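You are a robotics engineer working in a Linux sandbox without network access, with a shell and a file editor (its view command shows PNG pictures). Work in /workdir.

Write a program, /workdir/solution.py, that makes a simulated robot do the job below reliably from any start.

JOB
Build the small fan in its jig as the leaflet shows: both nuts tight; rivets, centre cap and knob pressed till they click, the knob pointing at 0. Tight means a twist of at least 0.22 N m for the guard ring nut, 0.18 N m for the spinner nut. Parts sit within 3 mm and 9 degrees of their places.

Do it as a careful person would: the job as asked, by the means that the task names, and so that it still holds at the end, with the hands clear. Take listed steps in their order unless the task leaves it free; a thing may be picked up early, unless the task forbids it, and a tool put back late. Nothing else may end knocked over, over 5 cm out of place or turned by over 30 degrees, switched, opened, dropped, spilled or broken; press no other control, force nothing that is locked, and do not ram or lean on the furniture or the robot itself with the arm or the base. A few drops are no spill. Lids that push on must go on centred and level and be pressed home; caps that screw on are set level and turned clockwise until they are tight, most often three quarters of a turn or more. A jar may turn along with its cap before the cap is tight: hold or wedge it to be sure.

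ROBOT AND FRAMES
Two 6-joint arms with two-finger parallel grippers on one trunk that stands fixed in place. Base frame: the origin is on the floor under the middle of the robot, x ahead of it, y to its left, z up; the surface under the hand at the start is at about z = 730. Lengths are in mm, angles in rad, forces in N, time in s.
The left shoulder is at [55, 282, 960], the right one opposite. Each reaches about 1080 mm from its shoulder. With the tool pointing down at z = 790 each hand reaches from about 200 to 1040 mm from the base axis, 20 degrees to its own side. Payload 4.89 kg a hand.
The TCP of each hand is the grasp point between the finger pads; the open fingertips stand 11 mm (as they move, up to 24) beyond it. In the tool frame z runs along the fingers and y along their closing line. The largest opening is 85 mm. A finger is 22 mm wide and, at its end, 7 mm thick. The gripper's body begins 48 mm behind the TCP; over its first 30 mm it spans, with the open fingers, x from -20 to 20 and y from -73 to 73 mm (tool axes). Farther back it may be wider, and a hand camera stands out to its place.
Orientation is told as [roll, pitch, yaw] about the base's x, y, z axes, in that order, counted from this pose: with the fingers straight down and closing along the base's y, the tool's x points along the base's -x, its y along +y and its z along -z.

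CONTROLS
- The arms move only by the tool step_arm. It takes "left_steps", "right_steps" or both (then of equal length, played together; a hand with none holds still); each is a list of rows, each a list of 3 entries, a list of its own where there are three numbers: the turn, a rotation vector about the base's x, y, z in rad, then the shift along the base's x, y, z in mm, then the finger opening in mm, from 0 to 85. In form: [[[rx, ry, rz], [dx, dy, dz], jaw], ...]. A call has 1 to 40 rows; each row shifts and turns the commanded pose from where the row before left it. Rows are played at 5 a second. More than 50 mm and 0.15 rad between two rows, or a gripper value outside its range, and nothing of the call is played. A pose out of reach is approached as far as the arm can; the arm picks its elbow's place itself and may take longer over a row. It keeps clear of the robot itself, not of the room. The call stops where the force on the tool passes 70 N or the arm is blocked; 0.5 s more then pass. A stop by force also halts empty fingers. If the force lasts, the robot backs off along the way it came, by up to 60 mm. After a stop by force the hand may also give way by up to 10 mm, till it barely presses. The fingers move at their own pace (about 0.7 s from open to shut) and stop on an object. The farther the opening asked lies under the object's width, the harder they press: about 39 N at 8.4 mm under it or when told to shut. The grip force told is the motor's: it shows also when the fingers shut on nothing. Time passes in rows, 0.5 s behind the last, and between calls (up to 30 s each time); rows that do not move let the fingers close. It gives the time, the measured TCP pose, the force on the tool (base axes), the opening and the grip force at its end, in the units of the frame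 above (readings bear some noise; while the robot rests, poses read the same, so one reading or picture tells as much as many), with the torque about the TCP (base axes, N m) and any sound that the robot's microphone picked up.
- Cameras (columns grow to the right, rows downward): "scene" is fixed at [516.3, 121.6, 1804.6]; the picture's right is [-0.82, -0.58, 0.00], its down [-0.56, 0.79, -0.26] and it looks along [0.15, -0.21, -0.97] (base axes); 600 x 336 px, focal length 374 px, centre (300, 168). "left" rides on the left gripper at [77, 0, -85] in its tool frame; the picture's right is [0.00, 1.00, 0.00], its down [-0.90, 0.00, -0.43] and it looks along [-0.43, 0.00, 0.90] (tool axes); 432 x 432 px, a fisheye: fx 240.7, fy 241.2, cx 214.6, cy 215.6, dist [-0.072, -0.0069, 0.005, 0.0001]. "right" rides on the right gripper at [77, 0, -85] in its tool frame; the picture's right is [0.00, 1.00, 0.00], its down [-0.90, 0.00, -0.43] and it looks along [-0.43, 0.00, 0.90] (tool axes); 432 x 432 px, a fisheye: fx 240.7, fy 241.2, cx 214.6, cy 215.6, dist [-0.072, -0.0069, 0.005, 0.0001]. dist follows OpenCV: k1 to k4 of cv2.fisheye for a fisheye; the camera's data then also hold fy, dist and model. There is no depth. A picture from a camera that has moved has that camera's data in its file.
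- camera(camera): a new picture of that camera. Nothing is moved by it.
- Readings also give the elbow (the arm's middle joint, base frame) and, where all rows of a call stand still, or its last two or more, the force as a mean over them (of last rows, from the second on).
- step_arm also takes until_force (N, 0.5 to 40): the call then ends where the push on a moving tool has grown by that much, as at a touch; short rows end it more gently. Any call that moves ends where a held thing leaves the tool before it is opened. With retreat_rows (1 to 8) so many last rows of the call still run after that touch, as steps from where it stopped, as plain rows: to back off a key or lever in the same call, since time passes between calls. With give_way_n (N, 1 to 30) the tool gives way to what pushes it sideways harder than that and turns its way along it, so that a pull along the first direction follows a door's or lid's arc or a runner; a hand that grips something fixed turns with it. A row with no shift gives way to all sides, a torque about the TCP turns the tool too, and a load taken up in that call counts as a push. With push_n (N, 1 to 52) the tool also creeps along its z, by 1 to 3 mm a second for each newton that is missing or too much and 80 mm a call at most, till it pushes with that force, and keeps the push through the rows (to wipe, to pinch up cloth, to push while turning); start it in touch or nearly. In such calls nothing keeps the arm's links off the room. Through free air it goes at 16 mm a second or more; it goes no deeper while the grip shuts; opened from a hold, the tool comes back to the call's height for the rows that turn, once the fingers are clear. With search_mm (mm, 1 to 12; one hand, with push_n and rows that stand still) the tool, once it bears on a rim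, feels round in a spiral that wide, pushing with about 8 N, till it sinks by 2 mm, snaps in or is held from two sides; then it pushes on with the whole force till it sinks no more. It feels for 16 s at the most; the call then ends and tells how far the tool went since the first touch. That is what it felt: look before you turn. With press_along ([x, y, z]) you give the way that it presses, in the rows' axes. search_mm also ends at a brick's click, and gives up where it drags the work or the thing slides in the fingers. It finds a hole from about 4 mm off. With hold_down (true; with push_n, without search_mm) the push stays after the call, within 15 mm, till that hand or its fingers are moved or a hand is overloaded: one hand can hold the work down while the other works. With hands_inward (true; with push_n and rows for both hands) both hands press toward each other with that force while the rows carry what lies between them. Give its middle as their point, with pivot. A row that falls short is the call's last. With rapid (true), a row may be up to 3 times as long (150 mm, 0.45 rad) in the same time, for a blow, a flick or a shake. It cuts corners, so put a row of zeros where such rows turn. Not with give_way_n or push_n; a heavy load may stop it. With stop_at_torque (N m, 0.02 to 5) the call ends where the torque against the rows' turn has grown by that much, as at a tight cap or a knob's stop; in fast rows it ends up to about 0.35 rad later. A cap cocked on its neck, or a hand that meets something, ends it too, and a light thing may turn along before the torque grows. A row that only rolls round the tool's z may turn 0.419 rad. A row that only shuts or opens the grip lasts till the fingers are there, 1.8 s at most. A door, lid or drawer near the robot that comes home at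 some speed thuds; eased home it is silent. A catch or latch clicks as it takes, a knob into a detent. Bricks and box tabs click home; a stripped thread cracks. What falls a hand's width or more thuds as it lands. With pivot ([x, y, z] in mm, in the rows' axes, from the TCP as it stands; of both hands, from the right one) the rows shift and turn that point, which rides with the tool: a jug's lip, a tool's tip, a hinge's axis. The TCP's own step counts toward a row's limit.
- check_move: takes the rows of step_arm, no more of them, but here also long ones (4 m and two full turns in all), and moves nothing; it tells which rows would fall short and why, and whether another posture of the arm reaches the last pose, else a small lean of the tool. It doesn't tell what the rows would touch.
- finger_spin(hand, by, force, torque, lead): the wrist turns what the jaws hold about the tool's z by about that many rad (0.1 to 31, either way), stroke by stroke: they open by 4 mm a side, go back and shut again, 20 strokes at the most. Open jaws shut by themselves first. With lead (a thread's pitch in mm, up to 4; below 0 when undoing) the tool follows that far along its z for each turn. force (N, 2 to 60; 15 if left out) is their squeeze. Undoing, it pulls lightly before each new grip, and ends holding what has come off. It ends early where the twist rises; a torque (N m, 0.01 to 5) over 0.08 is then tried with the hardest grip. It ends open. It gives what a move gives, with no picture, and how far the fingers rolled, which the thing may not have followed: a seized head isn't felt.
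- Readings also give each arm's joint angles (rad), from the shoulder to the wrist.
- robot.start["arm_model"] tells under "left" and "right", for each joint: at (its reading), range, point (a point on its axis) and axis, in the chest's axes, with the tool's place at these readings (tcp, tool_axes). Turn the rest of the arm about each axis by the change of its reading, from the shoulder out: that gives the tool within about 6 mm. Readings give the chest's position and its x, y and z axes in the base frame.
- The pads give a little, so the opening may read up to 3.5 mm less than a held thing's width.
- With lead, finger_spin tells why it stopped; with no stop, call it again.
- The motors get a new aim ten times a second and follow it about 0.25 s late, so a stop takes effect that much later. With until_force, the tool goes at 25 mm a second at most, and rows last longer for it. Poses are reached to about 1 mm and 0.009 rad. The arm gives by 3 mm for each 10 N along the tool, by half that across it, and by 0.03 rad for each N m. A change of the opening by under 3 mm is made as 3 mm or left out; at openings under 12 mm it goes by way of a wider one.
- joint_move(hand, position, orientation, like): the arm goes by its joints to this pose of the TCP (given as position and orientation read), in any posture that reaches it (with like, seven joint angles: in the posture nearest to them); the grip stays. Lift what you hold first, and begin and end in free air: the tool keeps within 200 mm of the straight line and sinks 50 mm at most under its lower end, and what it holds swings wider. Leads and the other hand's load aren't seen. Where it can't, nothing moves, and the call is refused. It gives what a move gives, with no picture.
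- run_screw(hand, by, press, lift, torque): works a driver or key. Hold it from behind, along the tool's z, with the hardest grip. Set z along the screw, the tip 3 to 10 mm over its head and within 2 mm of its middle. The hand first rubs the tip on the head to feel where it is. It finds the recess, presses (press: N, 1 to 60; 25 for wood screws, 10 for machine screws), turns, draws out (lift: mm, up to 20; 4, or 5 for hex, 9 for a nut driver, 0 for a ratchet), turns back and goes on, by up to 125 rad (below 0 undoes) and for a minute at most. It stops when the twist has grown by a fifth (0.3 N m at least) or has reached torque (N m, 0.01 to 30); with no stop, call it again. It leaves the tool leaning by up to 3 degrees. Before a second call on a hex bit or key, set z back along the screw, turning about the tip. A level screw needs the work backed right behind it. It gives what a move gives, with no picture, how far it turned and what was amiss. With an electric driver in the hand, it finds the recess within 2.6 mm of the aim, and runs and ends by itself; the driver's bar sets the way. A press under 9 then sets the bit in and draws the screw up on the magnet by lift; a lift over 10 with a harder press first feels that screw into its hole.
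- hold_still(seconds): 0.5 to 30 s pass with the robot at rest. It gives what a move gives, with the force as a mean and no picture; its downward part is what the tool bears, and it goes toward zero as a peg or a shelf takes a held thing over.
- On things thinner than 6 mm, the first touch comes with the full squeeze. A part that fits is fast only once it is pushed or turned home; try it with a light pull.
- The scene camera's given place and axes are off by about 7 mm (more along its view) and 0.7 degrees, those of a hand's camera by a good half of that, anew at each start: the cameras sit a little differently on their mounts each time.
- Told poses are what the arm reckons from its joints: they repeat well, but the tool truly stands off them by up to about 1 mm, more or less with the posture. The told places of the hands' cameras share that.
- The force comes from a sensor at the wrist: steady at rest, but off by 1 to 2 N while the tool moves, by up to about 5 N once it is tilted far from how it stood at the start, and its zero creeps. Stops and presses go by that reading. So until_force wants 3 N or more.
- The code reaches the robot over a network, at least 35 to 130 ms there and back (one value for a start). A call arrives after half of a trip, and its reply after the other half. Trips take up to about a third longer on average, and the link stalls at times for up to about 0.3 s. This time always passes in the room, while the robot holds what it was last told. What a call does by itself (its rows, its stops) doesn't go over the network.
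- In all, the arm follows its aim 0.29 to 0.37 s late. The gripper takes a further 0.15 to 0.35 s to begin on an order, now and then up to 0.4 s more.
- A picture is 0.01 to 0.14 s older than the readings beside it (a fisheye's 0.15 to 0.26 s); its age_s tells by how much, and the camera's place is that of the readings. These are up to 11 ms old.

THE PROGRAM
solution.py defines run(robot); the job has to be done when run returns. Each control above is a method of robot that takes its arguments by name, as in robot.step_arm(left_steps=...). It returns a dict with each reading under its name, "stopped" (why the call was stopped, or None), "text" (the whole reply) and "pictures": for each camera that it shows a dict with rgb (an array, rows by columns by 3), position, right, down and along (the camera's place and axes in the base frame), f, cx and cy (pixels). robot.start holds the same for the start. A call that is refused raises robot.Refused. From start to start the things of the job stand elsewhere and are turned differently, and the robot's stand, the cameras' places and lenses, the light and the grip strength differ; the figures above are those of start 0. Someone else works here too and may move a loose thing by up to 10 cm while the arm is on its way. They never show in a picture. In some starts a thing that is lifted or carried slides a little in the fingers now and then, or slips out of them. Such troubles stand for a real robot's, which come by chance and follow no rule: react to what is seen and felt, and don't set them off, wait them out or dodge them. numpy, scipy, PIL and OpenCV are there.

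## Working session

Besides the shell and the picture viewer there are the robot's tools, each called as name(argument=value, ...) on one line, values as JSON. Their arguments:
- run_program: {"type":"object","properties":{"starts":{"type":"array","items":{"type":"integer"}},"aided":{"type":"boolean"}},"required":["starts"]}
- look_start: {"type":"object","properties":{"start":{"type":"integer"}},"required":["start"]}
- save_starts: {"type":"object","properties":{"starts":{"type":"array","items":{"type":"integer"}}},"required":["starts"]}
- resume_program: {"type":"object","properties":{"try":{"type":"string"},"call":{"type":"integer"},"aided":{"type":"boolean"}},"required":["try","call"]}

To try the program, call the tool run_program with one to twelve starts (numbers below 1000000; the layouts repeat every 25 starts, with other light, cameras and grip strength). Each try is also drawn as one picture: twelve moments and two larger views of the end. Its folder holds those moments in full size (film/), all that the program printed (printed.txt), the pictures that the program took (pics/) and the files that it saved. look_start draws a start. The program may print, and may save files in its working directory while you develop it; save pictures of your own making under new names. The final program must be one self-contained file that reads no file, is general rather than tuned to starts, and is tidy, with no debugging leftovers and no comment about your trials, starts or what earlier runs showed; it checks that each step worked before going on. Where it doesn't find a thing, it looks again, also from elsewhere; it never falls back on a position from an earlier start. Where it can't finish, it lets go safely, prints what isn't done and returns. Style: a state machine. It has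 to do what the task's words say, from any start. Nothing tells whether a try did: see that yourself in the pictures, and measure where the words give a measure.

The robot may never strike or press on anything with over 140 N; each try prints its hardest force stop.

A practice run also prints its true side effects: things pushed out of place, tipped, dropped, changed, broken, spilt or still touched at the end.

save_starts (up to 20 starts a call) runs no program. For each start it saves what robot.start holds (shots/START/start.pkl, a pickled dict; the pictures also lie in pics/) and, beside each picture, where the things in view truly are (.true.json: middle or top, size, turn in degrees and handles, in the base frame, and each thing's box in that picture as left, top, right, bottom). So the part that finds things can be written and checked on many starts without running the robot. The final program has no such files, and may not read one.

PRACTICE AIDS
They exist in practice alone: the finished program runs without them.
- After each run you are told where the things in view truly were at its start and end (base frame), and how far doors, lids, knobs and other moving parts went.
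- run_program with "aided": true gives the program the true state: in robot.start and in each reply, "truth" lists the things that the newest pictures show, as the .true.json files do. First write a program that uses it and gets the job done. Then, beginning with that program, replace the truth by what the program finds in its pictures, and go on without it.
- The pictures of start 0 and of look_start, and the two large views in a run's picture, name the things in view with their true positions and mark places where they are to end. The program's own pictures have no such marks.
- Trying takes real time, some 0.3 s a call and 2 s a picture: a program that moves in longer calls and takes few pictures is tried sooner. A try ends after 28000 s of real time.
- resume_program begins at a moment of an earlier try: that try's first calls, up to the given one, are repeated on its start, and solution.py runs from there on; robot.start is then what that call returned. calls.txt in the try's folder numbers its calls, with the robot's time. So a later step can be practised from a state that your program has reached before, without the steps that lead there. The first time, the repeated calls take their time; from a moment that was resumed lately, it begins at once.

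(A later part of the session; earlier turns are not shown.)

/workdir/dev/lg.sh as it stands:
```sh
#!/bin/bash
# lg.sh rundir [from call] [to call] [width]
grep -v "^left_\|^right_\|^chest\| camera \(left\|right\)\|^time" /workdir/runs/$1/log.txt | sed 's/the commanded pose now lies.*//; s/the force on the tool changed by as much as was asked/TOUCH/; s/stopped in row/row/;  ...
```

run_program(starts=[306,309,310,312,313,316,317,319,320,322,324,307], aided=true)

```text
start 306: the program ran to its end; ended at 1271 s after 538 calls; force stops 0; side effects: none; picture: runs/029_start306/film.png
truly, at the start (base frame, mm): white guard basket middle [807.0, 303.0, 764.0], turned -8.0 degrees; rotor hub middle [629.0, 157.0, 748.0], turned 83.0 degrees; rotor blade middle [594.0, -164.0, 752.0], turned 0.0 degrees; rotor blade middle [594.0, -242.0, 752.0], turned 0.0 degrees; rotor blade middle [594.0, -320.0, 752.0], turned 0.0 degrees; green-rimmed grille middle [768.0, -328.0, 760.0], turned -90.0 degrees; guard ring nut middle [598.0, 42.0, 746.0], turned -90.0 degrees; spinner nut middle [556.0, 185.0, 749.0], turned -13.0 degrees; push rivet middle [562.0, -370.0, 746.0], turned -141.0 degrees; push rivet middle [618.0, -393.0, 753.0], turned -90.0 degrees; push rivet middle [525.0, -431.0, 737.0], turned 140.0 degrees; push rivet middle [618.0, -436.0, 753.0], turned -90.0 degrees; centre cap middle [598.0, 307.0, 747.0], turned -90.0 degrees; dial knob middle [598.0, 247.0, 747.0], turned -65.0 degrees; small fan body middle [684.0, -58.0, 800.0], turned -90.0 degrees; fan jig board middle [713.0, -58.0, 792.0], turned -90.0 degrees
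truly, at the end (base frame, mm): white guard basket middle [768.0, -58.0, 839.0], turned 1.0 degrees; rotor hub middle [768.0, -58.0, 844.0], turned 30.0 degrees; rotor blade middle [741.0, -103.0, 841.0], turned -120.0 degrees; rotor blade middle [820.0, -59.0, 841.0], turned 0.0 degrees; rotor blade middle [742.0, -12.0, 841.0], turned 120.0 degrees; green-rimmed grille middle [768.0, -58.0, 879.0], turned -89.0 degrees; guard ring nut middle [767.0, -58.0, 824.0], turned -89.0 degrees; spinner nut middle [767.0, -58.0, 863.0], turned -40.0 degrees; push rivet middle [684.0, -145.0, 862.0], turned 39.0 degrees; push rivet middle [682.0, 27.0, 862.0], turned 176.0 degrees; push rivet middle [853.0, 28.0, 862.0], turned -66.0 degrees; centre cap middle [768.0, -58.0, 898.0], turned -151.0 degrees; dial knob middle [599.0, -59.0, 784.0], turned -89.0 degrees
guard ring nut: the fingers are 0.0 mm apart, not on the part
The fan is built.

start 309: the program ran to its end; ended at 1825 s after 767 calls; force stops 0; side effects: sf knob on the floor; picture: runs/029_start309/film.png
truly, at the start (base frame, mm): white guard basket middle [825.0, 330.0, 764.0], turned -96.0 degrees; rotor hub middle [601.0, 169.0, 748.0], turned 71.0 degrees; rotor blade middle [644.0, -114.0, 752.0], turned 0.0 degrees; rotor blade middle [644.0, -192.0, 752.0], turned 0.0 degrees; rotor blade middle [644.0, -270.0, 752.0], turned 0.0 degrees; green-rimmed grille middle [818.0, -278.0, 760.0], turned -90.0 degrees; guard ring nut middle [734.0, 112.0, 746.0], turned -163.0 degrees; spinner nut middle [669.0, 135.0, 749.0], turned 0.0 degrees; push rivet middle [619.0, -317.0, 746.0], turned -164.0 degrees; push rivet middle [668.0, -343.0, 753.0], turned -90.0 degrees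; push rivet middle [602.0, -376.0, 746.0], turned -106.0 degrees; push rivet middle [668.0, -386.0, 753.0], turned -90.0 degrees; centre cap middle [603.0, 390.0, 744.0], turned -77.0 degrees; dial knob middle [586.0, 270.0, 744.0], turned -164.0 degrees; small fan body middle [734.0, -8.0, 800.0], turned -90.0 degrees; fan jig board middle [763.0, -8.0, 792.0], turned -90.0 degrees
truly, at the end (base frame, mm): white guard basket middle [818.0, -8.0, 839.0], turned -89.0 degrees; rotor hub middle [818.0, -8.0, 844.0], turned 30.0 degrees; rotor blade middle [791.0, -53.0, 841.0], turned -120.0 degrees; rotor blade middle [792.0, 38.0, 841.0], turned 120.0 degrees; rotor blade middle [870.0, -8.0, 841.0], turned 0.0 degrees; green-rimmed grille middle [818.0, -8.0, 879.0], turned -89.0 degrees; guard ring nut middle [818.0, -8.0, 824.0], turned -124.0 degrees; push rivet middle [733.0, -94.0, 862.0], turned 55.0 degrees; push rivet middle [905.0, -92.0, 862.0], turned -98.0 degrees; push rivet middle [731.0, 77.0, 862.0], turned -1.0 degrees; push rivet middle [902.0, 79.0, 862.0], turned -40.0 degrees; centre cap middle [818.0, -8.0, 898.0], turned -99.0 degrees
knob: it stands 3.7 mm above its seat
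knob: it stands 3.8 mm above its seat
knob: it stands 4.2 mm above its seat
knob: it stands 4.7 mm above its seat
knob: the left hand was held up: stopped in row 12 (left hand): the held thing left the tool; the commanded pose is now the measured one
knob: it is not in sight
knob: it is not in sight
knob: no grasp fits
Not done: knob

start 310: the program ran to its end; ended at 1411 s after 635 calls; force stops 0; side effects: none; picture: runs/029_start310/film.png
truly, at the start (base frame, mm): white guard basket middle [737.0, 112.0, 764.0], turned -75.0 degrees; rotor hub middle [548.0, 67.0, 748.0], turned -90.0 degrees; rotor blade middle [544.0, -214.0, 752.0], turned 0.0 degrees; rotor blade middle [544.0, -292.0, 752.0], turned 0.0 degrees; rotor blade middle [544.0, -370.0, 752.0], turned 0.0 degrees; green-rimmed grille middle [718.0, -378.0, 760.0], turned -90.0 degrees; guard ring nut middle [548.0, -8.0, 746.0], turned -90.0 degrees; spinner nut middle [548.0, 137.0, 749.0], turned -90.0 degrees; push rivet middle [523.0, -443.0, 753.0], turned -90.0 degrees; push rivet middle [568.0, -443.0, 753.0], turned -90.0 degrees; push rivet middle [523.0, -486.0, 753.0], turned -90.0 degrees; push rivet middle [568.0, -486.0, 753.0], turned -90.0 degrees; centre cap middle [548.0, 257.0, 747.0], turned -90.0 degrees; dial knob middle [548.0, 197.0, 747.0], turned -65.0 degrees; small fan body middle [634.0, -108.0, 800.0], turned -90.0 degrees; fan jig board middle [663.0, -108.0, 792.0], turned -90.0 degrees
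truly, at the end (base frame, mm): white guard basket middle [718.0, -107.0, 839.0], turned -89.0 degrees; rotor hub middle [717.0, -108.0, 844.0], turned -87.0 degrees; rotor blade middle [770.0, -106.0, 841.0], turned 3.0 degrees; rotor blade middle [690.0, -63.0, 841.0], turned 123.0 degrees; rotor blade middle [693.0, -154.0, 841.0], turned -117.0 degrees; green-rimmed grille middle [719.0, -107.0, 879.0], turned -89.0 degrees; guard ring nut middle [717.0, -108.0, 824.0], turned -80.0 degrees; spinner nut middle [717.0, -108.0, 863.0], turned -104.0 degrees; push rivet middle [802.0, -20.0, 862.0], turned -39.0 degrees; push rivet middle [634.0, -194.0, 862.0], turned -42.0 degrees; push rivet middle [631.0, -23.0, 862.0], turned -88.0 degrees; centre cap middle [719.0, -107.0, 898.0], turned -87.0 degrees; dial knob middle [549.0, -109.0, 784.0], turned -90.0 degrees
basket: the left hand was held up: stopped in row 5 (left hand): the held thing left the tool; the commanded pose is now the measured one
grille: it stands 6.6 mm above its seat
grille: it stands 6.6 mm above its seat
knob: it stands 4.2 mm above its seat
knob: it stands 4.4 mm above its seat
knob: it stands 4.0 mm above its seat
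knob: it stands 4.1 mm above its seat
knob: it stands 4.0 mm above its seat
knob: it stands 4.3 mm above its seat
The fan is built.

start 312: the program ran to its end; ended at 1230 s after 538 calls; force stops 0; side effects: none; picture: runs/029_start312/film.png
truly, at the start (base frame, mm): white guard basket middle [768.0, 280.0, 764.0], turned 0.0 degrees; rotor hub middle [634.0, 113.0, 748.0], turned 8.0 degrees; rotor blade middle [594.0, -164.0, 752.0], turned 0.0 degrees; rotor blade middle [594.0, -242.0, 752.0], turned 0.0 degrees; rotor blade middle [594.0, -320.0, 752.0], turned 0.0 degrees; green-rimmed grille middle [768.0, -328.0, 760.0], turned -90.0 degrees; guard ring nut middle [598.0, 42.0, 746.0], turned -90.0 degrees; spinner nut middle [546.0, 161.0, 749.0], turned -176.0 degrees; push rivet middle [573.0, -393.0, 753.0], turned -90.0 degrees; push rivet middle [618.0, -393.0, 753.0], turned -90.0 degrees; push rivet middle [534.0, -395.0, 737.0], turned 166.0 degrees; push rivet middle [618.0, -436.0, 753.0], turned -90.0 degrees; centre cap middle [594.0, 350.0, 745.0], turned 96.0 degrees; dial knob middle [598.0, 247.0, 747.0], turned -65.0 degrees; small fan body middle [684.0, -58.0, 800.0], turned -90.0 degrees; fan jig board middle [713.0, -58.0, 792.0], turned -90.0 degrees
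truly, at the end (base frame, mm): white guard basket middle [769.0, -57.0, 839.0], turned 0.0 degrees; rotor hub middle [769.0, -58.0, 844.0], turned 31.0 degrees; rotor blade middle [822.0, -58.0, 841.0], turned 1.0 degrees; rotor blade middle [743.0, -12.0, 841.0], turned 121.0 degrees; rotor blade middle [743.0, -103.0, 841.0], turned -119.0 degrees; green-rimmed grille middle [770.0, -57.0, 879.0], turned -90.0 degrees; guard ring nut middle [769.0, -58.0, 824.0], turned -81.0 degrees; spinner nut middle [769.0, -58.0, 863.0], turned 158.0 degrees; push rivet middle [683.0, 28.0, 862.0], turned 134.0 degrees; push rivet middle [855.0, 29.0, 862.0], turned -58.0 degrees; push rivet middle [684.0, -143.0, 862.0], turned 163.0 degrees; push rivet middle [855.0, -142.0, 862.0], turned -109.0 degrees; centre cap middle [770.0, -57.0, 898.0], turned 41.0 degrees; dial knob middle [601.0, -58.0, 784.0], turned -90.0 degrees
rivet: the right hand was held up: stopped in row 6 (right hand): the held thing left the tool; the commanded pose is now the measured one
rivet: it is no longer where it was
The fan is built.

start 313: the program ran to its end; ended at 1204 s after 479 calls; force stops 0; side effects: sf front on the floor; picture: runs/029_start313/film.png
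truly, at the start (base frame, mm): white guard basket middle [824.0, 228.0, 764.0], turned 95.0 degrees; rotor hub middle [610.0, 178.0, 748.0], turned 117.0 degrees; rotor blade middle [644.0, -114.0, 752.0], turned 0.0 degrees; rotor blade middle [644.0, -192.0, 752.0], turned 0.0 degrees; rotor blade middle [644.0, -270.0, 752.0], turned 0.0 degrees; green-rimmed grille middle [834.0, -329.0, 760.0], turned -80.0 degrees; guard ring nut middle [594.0, 95.0, 746.0], turned -144.0 degrees; spinner nut middle [605.0, 252.0, 749.0], turned -87.0 degrees; push rivet middle [623.0, -343.0, 753.0], turned -90.0 degrees; push rivet middle [668.0, -343.0, 753.0], turned -90.0 degrees; push rivet middle [620.0, -442.0, 737.0], turned -85.0 degrees; push rivet middle [668.0, -386.0, 753.0], turned -90.0 degrees; centre cap middle [671.0, 401.0, 745.0], turned 149.0 degrees; dial knob middle [583.0, 316.0, 744.0], turned 103.0 degrees; small fan body middle [734.0, -8.0, 800.0], turned -90.0 degrees; fan jig board middle [763.0, -8.0, 792.0], turned -90.0 degrees
truly, at the end (base frame, mm): white guard basket middle [818.0, -9.0, 839.0], turned 90.0 degrees; rotor hub middle [817.0, -10.0, 844.0], turned 149.0 degrees; rotor blade middle [791.0, -55.0, 841.0], turned -119.0 degrees; rotor blade middle [792.0, 36.0, 841.0], turned 120.0 degrees; rotor blade middle [870.0, -11.0, 841.0], turned 0.0 degrees; green-rimmed grille middle [186.0, -247.0, 48.0], turned 47.0 degrees; guard ring nut middle [817.0, -10.0, 824.0], turned -159.0 degrees; spinner nut middle [817.0, -10.0, 863.0], turned -113.0 degrees; push rivet middle [620.0, -442.0, 737.0], turned -85.0 degrees; centre cap middle [671.0, 402.0, 744.0], turned 148.0 degrees; dial knob middle [583.0, 316.0, 743.0],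 turned 103.0 degrees
basket: the left hand was held up: stopped in row 8 (left hand): the held thing left the tool; the commanded pose is now the measured one
grille: the right hand was held up: stopped in row 15 (right hand): the held thing left the tool; the commanded pose is now the measured one
grille: it is not in sight
grille: it is not in sight
grille: it is not in sight
grille: it is not in sight
grille: it is not in sight
Not done: grille, rivet, rivet, rivet, rivet, centre cap, knob

start 316: the program ran to its end; ended at 1329 s after 545 calls; force stops 0; side effects: none; picture: runs/029_start316/film.png
truly, at the start (base frame, mm): white guard basket middle [827.0, 325.0, 764.0], turned -19.0 degrees; rotor hub middle [738.0, 124.0, 748.0], turned -12.0 degrees; rotor blade middle [644.0, -114.0, 752.0], turned 0.0 degrees; rotor blade middle [644.0, -192.0, 752.0], turned 0.0 degrees; rotor blade middle [644.0, -270.0, 752.0], turned 0.0 degrees; green-rimmed grille middle [822.0, -304.0, 760.0], turned -5.0 degrees; guard ring nut middle [635.0, 103.0, 746.0], turned 85.0 degrees; spinner nut middle [648.0, 237.0, 749.0], turned -90.0 degrees; push rivet middle [623.0, -343.0, 753.0], turned -90.0 degrees; push rivet middle [668.0, -343.0, 753.0], turned -90.0 degrees; push rivet middle [623.0, -386.0, 753.0], turned -90.0 degrees; push rivet middle [668.0, -386.0, 753.0], turned -90.0 degrees; centre cap middle [599.0, 387.0, 744.0], turned 57.0 degrees; dial knob middle [608.0, 314.0, 747.0], turned 159.0 degrees; small fan body middle [734.0, -8.0, 800.0], turned -90.0 degrees; fan jig board middle [763.0, -8.0, 792.0], turned -90.0 degrees
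truly, at the end (base frame, mm): white guard basket middle [818.0, -9.0, 839.0], turned 0.0 degrees; rotor hub middle [817.0, -9.0, 844.0], turned 149.0 degrees; rotor blade middle [789.0, -54.0, 841.0], turned -121.0 degrees; rotor blade middle [793.0, 37.0, 841.0], turned 119.0 degrees; rotor blade middle [869.0, -11.0, 841.0], turned -1.0 degrees; green-rimmed grille middle [818.0, -9.0, 879.0], turned 0.0 degrees; guard ring nut middle [817.0, -9.0, 824.0], turned 82.0 degrees; spinner nut middle [817.0, -9.0, 863.0], turned -101.0 degrees; push rivet middle [904.0, 76.0, 862.0], turned -52.0 degrees; push rivet middle [732.0, -95.0, 862.0], turned -47.0 degrees; push rivet middle [903.0, -95.0, 862.0], turned -96.0 degrees; push rivet middle [733.0, 76.0, 862.0], turned -111.0 degrees; centre cap middle [818.0, -9.0, 898.0], turned 26.0 degrees; dial knob middle [649.0, -8.0, 784.0], turned -90.0 degrees
knob: it stands 3.2 mm above its seat
knob: it stands 3.2 mm above its seat
The fan is built.

start 317: the program ran to its end; ended at 1231 s after 516 calls; force stops 0; side effects: none; picture: runs/029_start317/film.png
truly, at the start (base frame, mm): white guard basket middle [778.0, 326.0, 764.0], turned 112.0 degrees; rotor hub middle [551.0, 166.0, 748.0], turned -160.0 degrees; rotor blade middle [594.0, -114.0, 752.0], turned 0.0 degrees; rotor blade middle [594.0, -192.0, 752.0], turned 0.0 degrees; rotor blade middle [594.0, -270.0, 752.0], turned 0.0 degrees; green-rimmed grille middle [768.0, -278.0, 760.0], turned -90.0 degrees; guard ring nut middle [535.0, 253.0, 744.0], turned 79.0 degrees; spinner nut middle [698.0, 122.0, 749.0], turned -62.0 degrees; push rivet middle [546.0, -343.0, 746.0], turned -44.0 degrees; push rivet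 middle [644.0, -353.0, 746.0], turned 121.0 degrees; push rivet middle [573.0, -386.0, 753.0], turned -90.0 degrees; push rivet middle [618.0, -386.0, 753.0], turned -90.0 degrees; centre cap middle [559.0, 371.0, 747.0], turned 124.0 degrees; dial knob middle [598.0, 297.0, 747.0], turned -65.0 degrees; small fan body middle [684.0, -8.0, 800.0], turned -90.0 degrees; fan jig board middle [713.0, -8.0, 792.0], turned -90.0 degrees
truly, at the end (base frame, mm): white guard basket middle [768.0, -8.0, 839.0], turned 91.0 degrees; rotor hub middle [767.0, -8.0, 844.0], turned 150.0 degrees; rotor blade middle [819.0, -9.0, 841.0], turned 0.0 degrees; rotor blade middle [741.0, 37.0, 841.0], turned 120.0 degrees; rotor blade middle [740.0, -54.0, 841.0], turned -120.0 degrees; green-rimmed grille middle [767.0, -8.0, 879.0], turned -89.0 degrees; guard ring nut middle [767.0, -8.0, 824.0], turned 58.0 degrees; spinner nut middle [767.0, -8.0, 863.0], turned 28.0 degrees; push rivet middle [681.0, 76.0, 862.0], turned -37.0 degrees; push rivet middle [684.0, -95.0, 862.0], turned 34.0 degrees; push rivet middle [852.0, 78.0, 862.0], turned -47.0 degrees; centre cap middle [767.0, -8.0, 898.0], turned 80.0 degrees; dial knob middle [599.0, -7.0, 784.0], turned -90.0 degrees
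The fan is built.

start 319: the program ran to its end; ended at 1200 s after 523 calls; force stops 0; side effects: none; picture: runs/029_start319/film.png
truly, at the start (base frame, mm): white guard basket middle [818.0, 262.0, 764.0], turned -90.0 degrees; rotor hub middle [648.0, 167.0, 748.0], turned -90.0 degrees; rotor blade middle [644.0, -114.0, 752.0], turned 0.0 degrees; rotor blade middle [644.0, -192.0, 752.0], turned 0.0 degrees; rotor blade middle [644.0, -270.0, 752.0], turned 0.0 degrees; green-rimmed grille middle [835.0, -383.0, 760.0], turned 173.0 degrees; guard ring nut middle [648.0, 92.0, 746.0], turned -90.0 degrees; spinner nut middle [615.0, 236.0, 749.0], turned 99.0 degrees; push rivet middle [571.0, -377.0, 737.0], turned 34.0 degrees; push rivet middle [668.0, -343.0, 753.0], turned -90.0 degrees; push rivet middle [623.0, -386.0, 753.0], turned -90.0 degrees; push rivet middle [668.0, -386.0, 753.0], turned -90.0 degrees; centre cap middle [603.0, 370.0, 747.0], turned -32.0 degrees; dial knob middle [676.0, 251.0, 747.0], turned 70.0 degrees; small fan body middle [734.0, -8.0, 800.0], turned -90.0 degrees; fan jig board middle [763.0, -8.0, 792.0], turned -90.0 degrees
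truly, at the end (base frame, mm): white guard basket middle [818.0, -9.0, 839.0], turned -90.0 degrees; rotor hub middle [817.0, -9.0, 844.0], turned -90.0 degrees; rotor blade middle [790.0, -54.0, 841.0], turned -120.0 degrees; rotor blade middle [792.0, 37.0, 841.0], turned 120.0 degrees; rotor blade middle [870.0, -10.0, 841.0], turned 0.0 degrees; green-rimmed grille middle [817.0, -9.0, 879.0], turned -180.0 degrees; guard ring nut middle [817.0, -8.0, 824.0], turned -71.0 degrees; spinner nut middle [817.0, -8.0, 863.0], turned -82.0 degrees; push rivet middle [732.0, 76.0, 862.0], turned 158.0 degrees; push rivet middle [732.0, -95.0, 862.0], turned -51.0 degrees; push rivet middle [904.0, -94.0, 862.0], turned -87.0 degrees; push rivet middle [903.0, 77.0, 862.0], turned -45.0 degrees; centre cap middle [817.0, -9.0, 898.0], turned -45.0 degrees; dial knob middle [649.0, -7.0, 784.0], turned -91.0 degrees
knob: it stands 6.0 mm above its seat
knob: it stands 6.4 mm above its seat
The fan is built.

start 320: the program ran to its end; ended at 1173 s after 496 calls; force stops 0; side effects: none; picture: runs/029_start320/film.png
truly, at the start (base frame, mm): white guard basket middle [835.0, 83.0, 764.0], turned 179.0 degrees; rotor hub middle [648.0, 67.0, 748.0], turned -90.0 degrees; rotor blade middle [644.0, -214.0, 752.0], turned 0.0 degrees; rotor blade middle [644.0, -292.0, 752.0], turned 0.0 degrees; rotor blade middle [644.0, -370.0, 752.0], turned 0.0 degrees; green-rimmed grille middle [830.0, -410.0, 760.0], turned 89.0 degrees; guard ring nut middle [662.0, 8.0, 746.0], turned 89.0 degrees; spinner nut middle [648.0, 137.0, 749.0], turned -90.0 degrees; push rivet middle [623.0, -443.0, 753.0], turned -90.0 degrees; push rivet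 middle [668.0, -443.0, 753.0], turned -90.0 degrees; push rivet middle [595.0, -477.0, 746.0], turned 56.0 degrees; push rivet middle [668.0, -486.0, 753.0], turned -90.0 degrees; centre cap middle [648.0, 274.0, 747.0], turned 114.0 degrees; dial knob middle [648.0, 197.0, 747.0], turned -65.0 degrees; small fan body middle [734.0, -108.0, 800.0], turned -90.0 degrees
truly, at the end (base frame, mm): white guard basket middle [819.0, -106.0, 839.0], turned -180.0 degrees; rotor hub middle [820.0, -107.0, 844.0], turned -89.0 degrees; rotor blade middle [794.0, -153.0, 841.0], turned -119.0 degrees; rotor blade middle [872.0, -107.0, 841.0], turned 1.0 degrees; rotor blade middle [794.0, -61.0, 841.0], turned 120.0 degrees; green-rimmed grille middle [820.0, -106.0, 879.0], turned 90.0 degrees; guard ring nut middle [819.0, -107.0, 824.0], turned 132.0 degrees; spinner nut middle [819.0, -107.0, 863.0], turned -116.0 degrees; push rivet middle [904.0, -20.0, 862.0], turned -55.0 degrees; push rivet middle [734.0, -192.0, 862.0], turned -43.0 degrees; push rivet middle [733.0, -21.0, 862.0], turned -39.0 degrees; push rivet middle [905.0, -191.0, 862.0], turned -108.0 degrees; centre cap middle [820.0, -106.0, 898.0], turned 92.0 degrees; dial knob middle [651.0, -109.0, 784.0], turned -87.0 degrees
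hub: it is no longer where it was
The fan is built.

start 322: the program ran to its end; ended at 1292 s after 572 calls; force stops 0; side effects: none; picture: runs/029_start322/film.png
truly, at the start (base frame, mm): white guard basket middle [763.0, 249.0, 764.0], turned 97.0 degrees; rotor hub middle [553.0, 61.0, 748.0], turned -156.0 degrees; rotor blade middle [594.0, -164.0, 752.0], turned 0.0 degrees; rotor blade middle [594.0, -242.0, 752.0], turned 0.0 degrees; rotor blade middle [594.0, -320.0, 752.0], turned 0.0 degrees; green-rimmed grille middle [789.0, -343.0, 760.0], turned 174.0 degrees; guard ring nut middle [630.0, 50.0, 746.0], turned -109.0 degrees; spinner nut middle [598.0, 187.0, 749.0], turned -90.0 degrees; push rivet middle [573.0, -393.0, 753.0], turned -90.0 degrees; push rivet middle [618.0, -393.0, 753.0], turned -90.0 degrees; push rivet middle [543.0, -434.0, 746.0], turned -86.0 degrees; push rivet middle [618.0, -436.0, 753.0], turned -90.0 degrees; centre cap middle [557.0, 333.0, 746.0], turned -6.0 degrees; dial knob middle [598.0, 247.0, 747.0], turned -65.0 degrees; small fan body middle [684.0, -58.0, 800.0], turned -90.0 degrees; fan jig board middle [713.0, -58.0, 792.0], turned -90.0 degrees
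truly, at the end (base frame, mm): white guard basket middle [769.0, -60.0, 839.0], turned 90.0 degrees; rotor hub middle [769.0, -60.0, 844.0], turned 150.0 degrees; rotor blade middle [742.0, -105.0, 841.0], turned -120.0 degrees; rotor blade middle [821.0, -60.0, 841.0], turned 0.0 degrees; rotor blade middle [744.0, -14.0, 841.0], turned 120.0 degrees; green-rimmed grille middle [769.0, -60.0, 879.0], turned 180.0 degrees; guard ring nut middle [769.0, -60.0, 824.0], turned -131.0 degrees; spinner nut middle [769.0, -60.0, 863.0], turned -112.0 degrees; push rivet middle [683.0, -145.0, 862.0], turned -45.0 degrees; push rivet middle [684.0, 26.0, 862.0], turned -26.0 degrees; push rivet middle [855.0, 26.0, 862.0], turned -63.0 degrees; centre cap middle [769.0, -60.0, 898.0], turned -48.0 degrees; dial knob middle [601.0, -59.0, 784.0], turned -88.0 degrees
grille: it is no longer where it was
grille: the right hand was held up: stopped in row 8 (right hand): the held thing left the tool; the commanded pose is now the measured one
knob: it stands 4.3 mm above its seat
knob: it stands 4.5 mm above its seat
The fan is built.

start 324: the program ran to its end; ended at 1379 s after 521 calls; force stops 0; side effects: none; picture: runs/029_start324/film.png
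truly, at the start (base frame, mm): white guard basket middle [892.0, 310.0, 764.0], turned 108.0 degrees; rotor hub middle [698.0, 117.0, 748.0], turned -90.0 degrees; rotor blade middle [694.0, -164.0, 752.0], turned 0.0 degrees; rotor blade middle [694.0, -242.0, 752.0], turned 0.0 degrees; rotor blade middle [694.0, -320.0, 752.0], turned 0.0 degrees; green-rimmed grille middle [868.0, -328.0, 760.0], turned -90.0 degrees; guard ring nut middle [698.0, 42.0, 746.0], turned -90.0 degrees; spinner nut middle [677.0, 181.0, 749.0], turned 111.0 degrees; push rivet middle [633.0, -375.0, 737.0], turned 162.0 degrees; push rivet middle [718.0, -393.0, 753.0], turned -90.0 degrees; push rivet middle [673.0, -436.0, 753.0], turned -90.0 degrees; push rivet middle [718.0, -436.0, 753.0], turned -90.0 degrees; centre cap middle [665.0, 352.0, 744.0], turned 17.0 degrees; dial knob middle [698.0, 247.0, 747.0], turned -65.0 degrees
truly, at the end (base frame, mm): white guard basket middle [869.0, -58.0, 839.0], turned 1.0 degrees; rotor hub middle [868.0, -58.0, 844.0], turned -89.0 degrees; rotor blade middle [921.0, -58.0, 841.0], turned 1.0 degrees; rotor blade middle [842.0, -13.0, 841.0], turned 121.0 degrees; rotor blade middle [842.0, -104.0, 841.0], turned -119.0 degrees; green-rimmed grille middle [865.0, -102.0, 883.0], turned -74.0 degrees; guard ring nut middle [868.0, -59.0, 824.0], turned -37.0 degrees; spinner nut middle [868.0, -59.0, 863.0], turned 78.0 degrees; push rivet middle [633.0, -375.0, 737.0], turned 162.0 degrees; push rivet middle [718.0, -393.0, 753.0], turned -90.0 degrees; push rivet middle [673.0, -436.0, 753.0], turned -90.0 degrees; push rivet middle [718.0, -436.0, 753.0], turned -90.0 degrees; centre cap middle [665.0, 352.0, 744.0],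 turned 17.0 degrees; dial knob middle [698.0, 247.0, 747.0], turned -65.0 degrees
grille: the right hand was held up: stopped in row 16 (right hand): the held thing left the tool; the commanded pose is now the measured one
grille: it is not in sight
grille: it is not in sight
grille: it is not in sight
grille: it is not in sight
Not done: grille, rivet, rivet, rivet, rivet, centre cap, knob

start 307: the program ran to its end; ended at 1252 s after 555 calls; force stops 0; side effects: none; picture: runs/029_start307/film.png
truly, at the start (base frame, mm): white guard basket middle [779.0, 316.0, 764.0], turned -74.0 degrees; rotor hub middle [555.0, 109.0, 748.0], turned -95.0 degrees; rotor blade middle [594.0, -164.0, 752.0], turned 0.0 degrees; rotor blade middle [594.0, -242.0, 752.0], turned 0.0 degrees; rotor blade middle [594.0, -320.0, 752.0], turned 0.0 degrees; green-rimmed grille middle [795.0, -358.0, 760.0], turned 96.0 degrees; guard ring nut middle [598.0, 42.0, 746.0], turned -90.0 degrees; spinner nut middle [598.0, 187.0, 749.0], turned -90.0 degrees; push rivet middle [561.0, -367.0, 746.0], turned 36.0 degrees; push rivet middle [641.0, -393.0, 746.0], turned 117.0 degrees; push rivet middle [549.0, -411.0, 746.0], turned 70.0 degrees; push rivet middle [644.0, -429.0, 746.0], turned 151.0 degrees; centre cap middle [537.0, 298.0, 745.0], turned 3.0 degrees; dial knob middle [598.0, 247.0, 747.0], turned -65.0 degrees; small fan body middle [684.0, -58.0, 800.0], turned -90.0 degrees; fan jig board middle [713.0, -58.0, 792.0], turned -90.0 degrees
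truly, at the end (base frame, mm): white guard basket middle [767.0, -60.0, 839.0], turned -90.0 degrees; rotor hub middle [767.0, -59.0, 844.0], turned -94.0 degrees; rotor blade middle [737.0, -102.0, 841.0], turned -124.0 degrees; rotor blade middle [820.0, -63.0, 841.0], turned -4.0 degrees; rotor blade middle [745.0, -12.0, 841.0], turned 116.0 degrees; green-rimmed grille middle [767.0, -60.0, 879.0], turned 90.0 degrees; guard ring nut middle [767.0, -60.0, 824.0], turned -83.0 degrees; spinner nut middle [767.0, -60.0, 863.0], turned -160.0 degrees; push rivet middle [681.0, 25.0, 862.0], turned -40.0 degrees; push rivet middle [853.0, 25.0, 862.0], turned 41.0 degrees; push rivet middle [681.0, -146.0, 862.0], turned 51.0 degrees; centre cap middle [767.0, -60.0, 898.0], turned -31.0 degrees; dial knob middle [599.0, -60.0, 784.0], turned -90.0 degrees
The fan is built.
```

```bash
cd /workdir; for r in 309 310 316 319 322 306 312 317 320 307; do echo == $r; awk '/^DONE 12/{p=1} p' runs/029_start$r/log.txt | grep -E "^(SETBACK|PLAN|EXAM|HELD|DONE|FIT (in_hand|follow_seat))" | cut -c1-170 | head -${N:-9}; done; grep -c "knob: it stands" runs/02[2356]_*/printed.txt | grep -v ":0"
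```

```text
== 309
DONE 12 t1225 centre cap@[1.1, 1.1, 168.0] t0 err[-0.5, 1.3, -0.5] truetilt 0 dyaw 0 fan [1.3 1.4] 91.0 [([734.0, -8.0, 800.0], -90.0)]
EXAM choose_grasp 0.64  n 524 knob@[-232.1, 278.2, 14.7] t25 err[-1.0, 0.2, 0.2] truetilt 27 dyaw -2
PLAN left cost 0.24 w 30 open 44 pick 25/-6 put 0/93 seat tilt 0 [-168.0, 0.0, 46.0]
FIT in_hand [533] share 0.54 [0.52, 0.03, 0.47, -0.01, 0.0, 0.0]
FIT follow_seat [533] share 1.00 [1.27, 0.0, 0.02, -0.0, -0.0, 0.0]
HELD knob@[-168.0, 0.1, 73.2] t1 err[0.5, 0.1, 0.7] truetilt 4 dyaw 1 vs plan [-0.39, -0.47, -0.53, -0.0, 0.01, -0.0]
SETBACK insert 536 it stands 3.7 mm above its seat
FIT in_hand [540] share 0.58 [-0.25, -0.09, 0.35, -0.01, 0.0, 0.0]
FIT follow_seat [540] share 1.00 [-0.88, 0.3, 0.04, -0.0, 0.0, 0.0]
== 310
DONE 12 t1109 centre cap@[1.3, 1.8, 168.0] t0 err[0.8, 0.5, 0.0] truetilt 0 dyaw 0 fan [0.4 1.3] 90.3 [([634.0, -107.0, 800.0], -90.0)]
EXAM choose_grasp 0.61  n 501 knob@[-170.3, 305.1, 16.5] t1 err[0.5, -0.1, -0.5] truetilt 0 dyaw -2
PLAN left cost 0.03 w 30 open 44 pick 1/11 put 0/14 seat tilt 0 [-168.0, 0.0, 46.0]
FIT in_hand [510] share 0.39 [-1.87, 0.66, -0.03, 0.0, 0.0, -0.0]
FIT follow_seat [510] share 1.00 [-0.56, 0.01, 0.07, -0.0, 0.0, 0.0]
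HELD knob@[-169.5, 1.2, 72.9] t0 err[0.0, 0.0, 2.9] truetilt 0 dyaw -0 vs plan [2.28, -0.11, 0.18, -0.0, 0.0, 0.0]
SETBACK insert 513 it stands 4.2 mm above its seat
FIT in_hand [517] share 0.37 [-0.92, 0.59, 0.3, 0.0, 0.01, -0.0]
FIT follow_seat [517] share 1.00 [-0.4, -0.12, 0.07, -0.0, 0.0, 0.0]
== 316
DONE 12 t1143 centre cap@[1.8, 0.9, 168.0] t0 err[0.6, 1.7, -0.1] truetilt 0 dyaw 0 fan [2.2 1.7] 90.6 [([734.0, -8.0, 800.0], -90.0)]
EXAM choose_grasp 0.73  n 478 knob@[-210.3, 321.5, 17.5] t4 err[0.2, 0.7, 0.4] truetilt 0 dyaw -1
PLAN left cost 0.17 w 30 open 44 pick 4/-135 put 0/3 seat tilt 0 [-168.0, 0.0, 46.0]
FIT in_hand [487] share 0.40 [0.29, 0.42, 0.5, 0.0, 0.01, 0.0]
FIT follow_seat [487] share 1.00 [0.19, -0.26, 0.03, -0.0, 0.0, 0.0]
HELD knob@[-167.8, 0.1, 73.5] t0 err[0.0, 1.3, 0.4] truetilt 5 dyaw -1 vs plan [-0.34, 0.49, -0.81, 0.0, 0.01, -0.0]
SETBACK insert 490 it stands 3.2 mm above its seat
FIT in_hand [494] share 0.41 [-0.07, 0.24, 0.41, 0.0, 0.01, -0.0]
FIT follow_seat [494] share 1.00 [-0.51, 0.19, 0.04, -0.0, 0.0, 0.0]
== 319
DONE 12 t1044 centre cap@[-1.6, -0.6, 168.0] t0 err[-0.1, 0.2, 0.3] truetilt 0 dyaw 0 fan [-1.  -0.5] 90.8 [([733.0, -8.0, 800.0], -90.0)]
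EXAM choose_grasp 0.59  n 462 knob@[-142.2, 259.1, 16.2] t3 err[1.1, 0.4, -0.5] truetilt 0 dyaw -2
PLAN left cost 0.16 w 30 open 44 pick 3/140 put 0/3 seat tilt 0 [-168.0, 0.0, 46.0]
FIT in_hand [471] share 0.44 [-1.51, 1.01, 0.21, 0.0, 0.01, -0.0]
FIT follow_seat [471] share 1.00 [-0.72, -0.08, -0.04, -0.0, -0.0, -0.0]
HELD knob@[-169.4, 1.0, 72.7] t0 err[-0.8, 0.3, 4.0] truetilt 4 dyaw -0 vs plan [1.61, 0.36, -0.14, 0.0, 0.01, 0.0]
SETBACK insert 474 it stands 6.0 mm above its seat
FIT in_hand [478] share 0.52 [-0.4, 0.59, 0.38, 0.0, 0.01, -0.0]
FIT follow_seat [478] share 1.00 [-0.01, 0.87, -0.01, -0.0, 0.0, -0.0]
== 322
DONE 12 t1153 centre cap@[0.8, -1.1, 168.0] t0 err[0.9, 1.7, 0.5] truetilt 0 dyaw 0 fan [ 1.5 -1.6] 90.1 [([684.0, -59.0, 800.0], -90.0)]
EXAM choose_grasp 0.59  n 511 knob@[-169.8, 304.9, 16.6] t2 err[0.9, 0.9, 0.1] truetilt 0 dyaw -2
PLAN left cost 0.02 w 30 open 44 pick 2/4 put 0/8 seat tilt 0 [-168.0, 0.0, 46.0]
FIT in_hand [520] share 0.41 [-1.75, 1.67, 0.05, -0.0, 0.01, -0.0]
FIT follow_seat [520] share 1.00 [0.12, -0.59, 0.05, 0.0, 0.0, 0.0]
HELD knob@[-169.8, 1.7, 72.9] t0 err[-0.6, 1.7, 3.4] truetilt 0 dyaw -0 vs plan [2.35, 0.87, -0.73, 0.0, 0.01, 0.0]
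SETBACK insert 523 it stands 4.3 mm above its seat
FIT in_hand [527] share 0.37 [-0.8, 0.4, 0.37, 0.0, 0.01, -0.0]
FIT follow_seat [527] share 1.00 [0.33, -0.45, 0.07, 0.0, 0.0, 0.0]
== 306
DONE 12 t1211 centre cap@[-0.2, -0.1, 168.0] t0 err[-0.4, 0.2, -0.3] truetilt 0 dyaw 0 fan [-0.2  0.1] 91.2 [([683.0, -58.0, 800.0], -90.0)]
EXAM choose_grasp 0.56  n 514 knob@[-170.3, 304.7, 16.6] t1 err[0.5, 0.4, -0.7] truetilt 0 dyaw -2
PLAN left cost 0.02 w 30 open 44 pick 1/4 put 0/8 seat tilt 0 [-168.0, 0.0, 46.0]
FIT in_hand [523] share 0.34 [-0.53, 0.81, -0.11, -0.0, 0.0, 0.0]
FIT follow_seat [523] share 1.00 [-0.46, -0.85, 0.04, 0.0, 0.0, 0.0]
HELD knob@[-168.1, 1.0, 72.7] t0 err[-0.3, 0.7, -0.6] truetilt 1 dyaw -1 vs plan [0.83, 0.54, -0.39, 0.0, 0.0, -0.0]
DONE 13 t1265 knob@[-169.3, -1.1, 54.0] t0 err[-0.5, 0.7, -0.3] truetilt 0 dyaw -2 fan [-0.2  0.1] 91.2 [([683.0, -58.0, 800.0], -90.0)]
== 312
DONE 12 t1169 centre cap@[1.8, 1.5, 168.0] t0 err[0.3, 1.1, -0.0] truetilt 0 dyaw 0 fan [2.9 1.1] 90.5 [([685.0, -58.0, 800.0], -90.0)]
EXAM choose_grasp 0.56  n 512 knob@[-169.0, 305.3, 16.6] t1 err[0.0, 0.6, -0.4] truetilt 0 dyaw -1
PLAN left cost 0.02 w 30 open 44 pick 1/6 put 0/8 seat tilt 0 [-168.0, -0.0, 46.0]
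FIT in_hand [521] share 0.34 [-0.67, 0.9, -0.04, -0.0, 0.0, 0.0]
FIT follow_seat [521] share 1.00 [1.68, 0.47, -0.02, -0.0, 0.0, -0.0]
HELD knob@[-168.5, 1.2, 73.1] t0 err[0.0, 0.5, -0.9] truetilt 1 dyaw 0 vs plan [1.22, 0.58, 0.52, 0.0, 0.0, -0.0]
DONE 13 t1224 knob@[-167.4, 0.6, 54.0] t0 err[-0.9, 0.9, -0.0] truetilt 0 dyaw 1 fan [2.9 1.1] 90.5 [([685.0, -58.0, 800.0], -90.0)]
== 317
DONE 12 t1164 centre cap@[-0.7, -0.6, 168.0] t0 err[0.2, -0.4, 0.5] truetilt 0 dyaw 0 fan [ 0.3 -0.7] 90.7 [([683.0, -7.0, 800.0], -90.0)]
EXAM choose_grasp 0.55  n 491 knob@[-168.6, 305.5, 16.0] t2 err[1.2, 0.7, -0.5] truetilt 0 dyaw -1
PLAN left cost 0.01 w 30 open 44 pick 2/1 put 0/5 seat tilt 0 [-168.0, 0.0, 46.0]
FIT in_hand [500] share 0.33 [-0.42, 1.1, -0.0, -0.0, 0.0, 0.0]
FIT follow_seat [500] share 1.00 [-0.65, 1.18, 0.03, 0.0, 0.0, 0.0]
HELD knob@[-168.1, 1.2, 72.8] t0 err[0.7, 0.4, -0.7] truetilt 2 dyaw 0 vs plan [1.05, 0.86, -0.21, 0.0, 0.0, -0.0]
DONE 13 t1225 knob@[-170.1, 1.6, 54.0] t0 err[-1.2, 0.8, 0.5] truetilt 0 dyaw 0 fan [ 0.3 -0.7] 90.7 [([683.0, -7.0, 800.0], -90.0)]
== 320
DONE 12 t1106 centre cap@[1.5, 1.7, 168.0] t0 err[-0.5, 0.4, 0.4] truetilt 0 dyaw 0 fan [2.3 1. ] 90.2 [([735.0, -108.0, 800.0], -89.0)]
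EXAM choose_grasp 0.57  n 470 knob@[-169.3, 305.0, 16.4] t1 err[0.6, 0.5, -0.2] truetilt 0 dyaw -3
PLAN left cost 0.02 w 30 open 44 pick 1/8 put 0/10 seat tilt 0 [-168.0, 0.0, 46.0]
FIT in_hand [479] share 0.35 [-0.22, 0.89, 0.04, -0.0, 0.0, 0.0]
FIT follow_seat [479] share 1.00 [1.18, -0.9, 0.01, -0.0, 0.0, 0.0]
HELD knob@[-168.0, 1.4, 73.0] t0 err[0.1, 0.9, -0.7] truetilt 1 dyaw -2 vs plan [0.7, 0.74, 0.35, 0.0, 0.0, -0.0]
DONE 13 t1166 knob@[-168.1, -1.5, 54.0] t0 err[-1.0, 0.0, 0.4] truetilt 0 dyaw -1 fan [2.3 1. ] 90.2 [([735.0, -108.0, 800.0], -89.0)]
== 307
DONE 12 t1196 centre cap@[-1.1, -2.1, 168.0] t0 err[-0.1, 0.5, 0.4] truetilt 0 dyaw 0 fan [-0.2 -2.8] 90.2 [([683.0, -60.0, 800.0], -90.0)]
EXAM choose_grasp 0.55  n 531 knob@[-169.4, 304.3, 16.6] t1 err[0.4, 0.7, 0.0] truetilt 0 dyaw -1
PLAN left cost 0.02 w 30 open 44 pick 1/6 put 0/8 seat tilt 0 [-168.0, 0.0, 46.0]
FIT in_hand [540] share 0.37 [-0.54, 1.28, 0.1, -0.0, 0.0, 0.0]
FIT follow_seat [540] share 1.00 [-0.87, -1.11, 0.05, 0.0, 0.0, 0.0]
HELD knob@[-168.7, 1.4, 73.2] t0 err[-0.6, 0.9, 0.7] truetilt 1 dyaw -0 vs plan [1.55, 0.97, -0.08, 0.0, 0.0, -0.0]
DONE 13 t1246 knob@[-169.6, -1.5, 54.1] t0 err[-0.5, 1.0, 0.5] truetilt 0 dyaw 0 fan [-0.2 -2.8] 90.2 [([683.0, -60.0, 800.0], -90.0)]
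```

```bash
cd /workdir && ./dev/lg.sh 029_start310 501 522 200 | grep -v "^STATE\|follow_fan"; echo; for d in runs/02[23]_*; do awk '/^DONE 12/{p=1} p' $d/log.txt | grep -E "^(HELD)" | cut -c1-140 | head -1; done
```

```text
#502 t1120 L  1r d[0.0, 0.0, 0.0] j44 -> 575.4,241.9,790.9 o 0,0.3,-0.002 F -0.3,0.1,0.6 T 0,-0.06,0.04 w 44.1/0 
#503 t1123 L  9r d[-27.3, -45.3, -1.5] j44 -> 548.2,197.1,789.5 o 0,-0.026,0.019 F -1,-0.2,0 T 0.05,-0.14,0.02 w 44.1/0 
FIT close_in [504] share 0.53 [0.68, 0.15, -0.0, 0.0, 0.0, 0.0]
FIT close_in [504] share 0.52 [0.72, 0.23, -0.01, 0.0, 0.0, 0.0]
#505 t1124 L  3r d[0.6, 0.1, -9.9] j44 -> 548.1,197.1,779.2 o 0,-0.026,0.019 F -0.6,-0.3,0.1 T 0.06,-0.08,0.02 w 44.1/0 
#506 t1126 L  7r d[0.2, 0.0, -13.8] j44 {'until_force': 5.0}-> 549,197.4,766 o 0,-0.026,0.019 F -1.2,-0.4,0.1 T 0.06,-0.17,0.02 w 44.1/0 
#507 t1128 L  1r d[0.0, 0.0, 0.0] j0 -> 549,197.5,766.1 o 0,-0.026,0.019 F -1.4,0,0.2 T 0.04,-0.21,0.02 w 29.7/44 
#508 t1131 L  8r d[0.0, 0.0, 32.0] j0 -> 548.9,197.1,798 o 0,-0.026,0.019 F -0.8,-0.3,-0.2 T 0.05,-0.12,-0.01 w 29.7/44 
#509 t1135 L  18r d[2.1, -305.3, 24.7] j0 -> 551,-107.8,822.4 o 0.005,-0.005,-0.393 F -1.1,-0.6,0 T 0.1,-0.15,0.02 w 29.7/44 
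FIT in_hand [510] share 0.39 [-1.87, 0.66, -0.03, 0.0, 0.0, -0.0]
FIT follow_seat [510] share 1.00 [-0.56, 0.01, 0.07, -0.0, 0.0, 0.0]
HELD knob@[-169.5, 1.2, 72.9] t0 err[0.0, 0.0, 2.9] truetilt 0 dyaw -0 vs plan [2.28, -0.11, 0.18, -0.0, 0.0, 0.0]
#511 t1136 L  3r d[1.1, -0.7, -4.9] j0 -> 552.5,-108.6,817.6 o 0.005,-0.005,-0.393 F -0.6,-0.4,0.3 T 0.07,-0.09,0.02 w 29.7/44 
#512 t1139 L  11r d[0.0, 0.0, -16.5] j0 {'until_force': 4.0}-> 552.4,-108.7,807.7 o 0.004,-0.005,-0.393 F -0.8,-0.4,0.6 T 0.05,-0.11,0.02 w 29.7/43 row 9: TOUCH; 
#513 t1145 L  7r d[0.0, 0.0, 0.0] j0 {'push_n': 8.0, 'press_along': [0, 0, -1], 'search_mm': 3.5}-> 551.1,-109,807.8 o 0.007,-0.014,-0.393 F -0.7,-1.1,0.4 T 0,-0.09,0 w 29.7/44 the left tool went sinc
SETBACK insert 513 it stands 4.2 mm above its seat
#514 t1147 L  4r d[0.0, 0.0, 0.0] j0 -> 551.2,-108.9,807.8 o 0.007,-0.014,-0.393 F -1.2,-1.5,0.3 T 0.08,-0.05,0.01 w 29.7/43 
#515 t1149 L  7r d[0.0, 0.0, 26.0] j0 -> 551.1,-108.5,834 o 0.007,-0.015,-0.393 F -0.9,-0.6,-0.6 T 0.09,-0.13,0 w 29.7/44 
#516 t1151 L  8r d[0.9, 0.1, -11.2] j0 -> 552.3,-108.8,822.3 o 0.002,-0.009,-0.393 F -0.7,-0.6,-0.2 T 0.11,-0.1,0.02 w 29.7/44 
FIT in_hand [517] share 0.37 [-0.92, 0.59, 0.3, 0.0, 0.01, -0.0]
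FIT follow_seat [517] share 1.00 [-0.4, -0.12, 0.07, -0.0, 0.0, 0.0]
HELD knob@[-169.0, 0.7, 73.0] t0 err[-0.5, 0.5, 3.1] truetilt 1 dyaw -0 vs plan [3.35, 0.09, -0.13, -0.0, 0.01, 0.0]
#518 t1152 L  3r d[0.2, -0.7, -5.1] j0 -> 552.2,-109.7,817.2 o 0.002,-0.009,-0.393 F -0.8,-0.5,-0.6 T 0.08,-0.11,0.01 w 29.7/44 
#519 t1154 L  11r d[0.0, 0.0, -16.5] j0 {'until_force': 4.0}-> 552,-109.5,815.4 o 0.002,-0.009,-0.393 F -1.3,-0.7,-0.1 T 0.14,-0.11,0.01 w 29.7/44 row 4: TOUCH; 
#520 t1161 L  7r d[0.0, 0.0, 0.0] j0 {'push_n': 8.0, 'press_along': [0, 0, -1], 'search_mm': 3.5}-> 550.8,-109.8,807.8 o 0.007,-0.019,-0.382 F -1.8,-0.8,1.3 T -0.02,0.04,0.01 w 29.7/44 the left tool w
SETBACK insert 520 it stands 4.4 mm above its seat
#521 t1163 L  4r d[0.0, 0.0, 0.0] j0 -> 550.8,-109.6,807.8 o 0.005,-0.019,-0.382 F -1.9,-1.3,0.2 T 0.07,-0.07,0.01 w 29.7/44 
#522 t1165 L  7r d[0.0, 0.0, 26.0] j0 -> 550.8,-109.3,833.3 o 0.007,-0.019,-0.382 F -1,-0.6,-0.5 T 0.1,-0.14,0 w 29.7/44 

HELD knob@[-167.3, 0.8, 73.3] t0 err[0.6, 0.2, -0.1] truetilt 0 dyaw 0 vs plan [1.19, 0.53, -0.15, 0.0, 0.0, -0.02]
HELD knob@[-169.0, 0.1, 72.9] t0 err[-0.5, 0.4, -1.1] truetilt 2 dyaw 2 vs plan [0.15, 0.05, 0.34, 0.0, -0.0, 0.0]
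HELD knob@[-168.7, 0.4, 72.9] t0 err[0.7, 0.9, -1.1] truetilt 2 dyaw 1 vs plan [0.7, 0.35, -0.03, 0.0, 0.0, -0.01]
HELD knob@[-168.0, 0.9, 73.2] t0 err[0.5, 0.5, 0.5] truetilt 4 dyaw 1 vs plan [-0.09, 0.96, -0.18, 0.0, 0.0, -0.0]
HELD knob@[-168.9, 0.3, 73.0] t0 err[-0.1, 0.0, 0.0] truetilt 4 dyaw -0 vs plan [1.1, 0.16, -0.14, -0.0, 0.0, 0.02]
HELD knob@[-168.0, 0.2, 72.6] t0 err[0.3, 0.1, -1.0] truetilt 2 dyaw 1 vs plan [0.65, 0.2, 0.31, 0.0, -0.0, -0.02]
HELD knob@[-168.7, -0.0, 73.1] t0 err[0.2, 0.0, -1.1] truetilt 1 dyaw 1 vs plan [0.74, 0.03, -0.16, 0.0, 0.0, -0.01]
HELD knob@[-167.7, 0.0, 73.2] t0 err[0.8, 0.7, 0.7] truetilt 4 dyaw -1 vs plan [-0.22, 0.56, 0.04, 0.0, 0.0, -0.01]
HELD knob@[-168.4, 0.1, 72.6] t0 err[0.1, -0.3, -0.3] truetilt 1 dyaw -7 vs plan [0.34, 0.02, -0.12, -0.0, 0.01, 0.1]
```

```bash
cd /workdir && cat > tmp/h1.py <<'E'
import glob,re,collections
rows=collections.defaultdict(list)
for d in sorted(glob.glob('/workdir/runs/02[2369]_*')):
    prev=''
    for l in open(d+'/log.txt'):
        if l.startswith('PLAN'): first=True
        m=re.match(r'HELD (.*)@.* t(\d+) err\[(.*)\] truetilt (\d+) dyaw (\S+) vs',l)
        if m and first:
            first=False
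            e=[float(x) for x in m[3].split(',')]
            if (abs(e[2])>1.8 or int(m[4])>3.5 or max(abs(e[0]),abs(e[1]))>2.6): rows[d[-12:]].append((m[1][:8],e,int(m[2]),int(m[4]),m[5]))
for k,v in rows.items(): print(k,[x for x in v if not (x[0]=='blade' and abs(x[1][2])<1.8 and max(map(abs,x[1][:2]))<2.6 and x[3]<5)])
E
python3 tmp/h1.py | cut -c1-420
```

```text
022_start102 []
022_start103 [('hub', [0.7, 1.3, 1.6], 1, 4, '0'), ('rivet', [1.1, 1.5, -2.5], 0, 4, '0')]
022_start107 [('hub', [-1.6, 0.5, 2.7], 1, 1, '1'), ('rivet', [-0.1, 0.2, 0.3], 0, 10, '0')]
023_start100 [('blade', [-0.5, -2.4, 1.8], 0, 10, '1')]
023_start101 [('centre c', [-0.8, 0.4, -2.2], 0, 2, '0')]
023_start102 [('rivet', [2.0, 1.5, -1.8], 0, 4, '0'), ('rivet', [1.2, 0.4, -1.9], 0, 1, '0')]
023_start103 [('hub', [-0.5, 0.9, 2.1], 1, 3, '-1'), ('rivet', [1.1, 1.0, -0.1], 0, 5, '0'), ('rivet', [1.6, 0.9, -3.2], 0, 1, '0'), ('centre c', [1.3, -0.2, -2.0], 0, 1, '0'), ('knob', [0.5, 0.5, 0.5], 0, 4, '1')]
023_start104 [('grille', [0.6, 1.1, -2.1], 1, 1, '1'), ('rivet', [-0.6, 1.0, -1.0], 0, 5, '0')]
023_start108 [('hub', [-2.7, 1.6, 2.2], 0, 2, '-1'), ('rivet', [-0.9, -1.5, -0.9], 0, 4, '0'), ('knob', [-0.1, 0.0, 0.0], 0, 4, '-0')]
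023_start111 [('spinner ', [-0.1, -0.5, 0.3], 0, 9, '0')]
023_start114 [('grille', [0.5, 0.3, -1.9], 2, 2, '0')]
023_start115 [('knob', [0.8, 0.7, 0.7], 0, 4, '-1')]
023_start123 [('rivet', [-0.1, 0.3, -2.3], 0, 2, '0'), ('rivet', [0.3, 0.3, -2.6], 0, 2, '0')]
026_start205 [('blade', [0.0, -0.9, 2.7], 1, 4, '-0'), ('grille', [0.3, 0.2, -2.0], 1, 0, '0'), ('rivet', [0.0, -0.1, -1.9], 0, 2, '0'), ('rivet', [-0.5, 0.3, -2.1], 0, 2, '0')]
026_start206 [('guard ri', [-1.3, 0.0, 0.2], 0, 180, '0'), ('rivet', [-0.8, 0.1, -2.3], 0, 2, '0')]
026_start209 [('guard ri', [-0.2, 0.9, 0.5], 1, 180, '0')]
026_start213 [('blade', [-1.9, 1.7, 0.7], 0, 6, '0')]
029_start306 [('rivet', [0.3, -0.3, -2.2], 0, 2, '0')]
029_start307 [('centre c', [-0.2, 0.2, 0.2], 1, 6, '0')]
029_start309 [('rivet', [0.1, 0.0, -2.9], 0, 1, '0'), ('centre c', [-0.4, 0.8, -1.0], 1, 6, '0'), ('knob', [0.5, 0.1, 0.7], 1, 4, '1'), ('knob', [-0.1, -0.7, 1.6], 1, 5, '2')]
029_start310 [('grille', [1.1, 0.4, 5.8], 0, 0, '0'), ('knob', [0.0, 0.0, 2.9], 0, 0, '-0'), ('knob', [-0.7, 0.1, 3.2], 0, 1, '0'), ('knob', [-0.3, 0.3, 2.6], 0, 0, '-1')]
029_start312 [('rivet', [0.8, 0.6, -2.0], 0, 1, '0'), ('rivet', [0.4, -0.4, -1.9], 0, 4, '0')]
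029_start316 [('grille', [0.4, 2.1, -2.0], 1, 0, '0'), ('knob', [0.0, 1.3, 0.4], 0, 5, '-1'), ('knob', [0.2, 0.8, 1.5], 0, 4, '-0')]
029_start319 [('knob', [-0.8, 0.3, 4.0], 0, 4, '-0')]
029_start322 [('centre c', [0.4, 0.0, 0.3], 1, 6, '0'), ('knob', [-0.6, 1.7, 3.4], 0, 0, '-0')]
```

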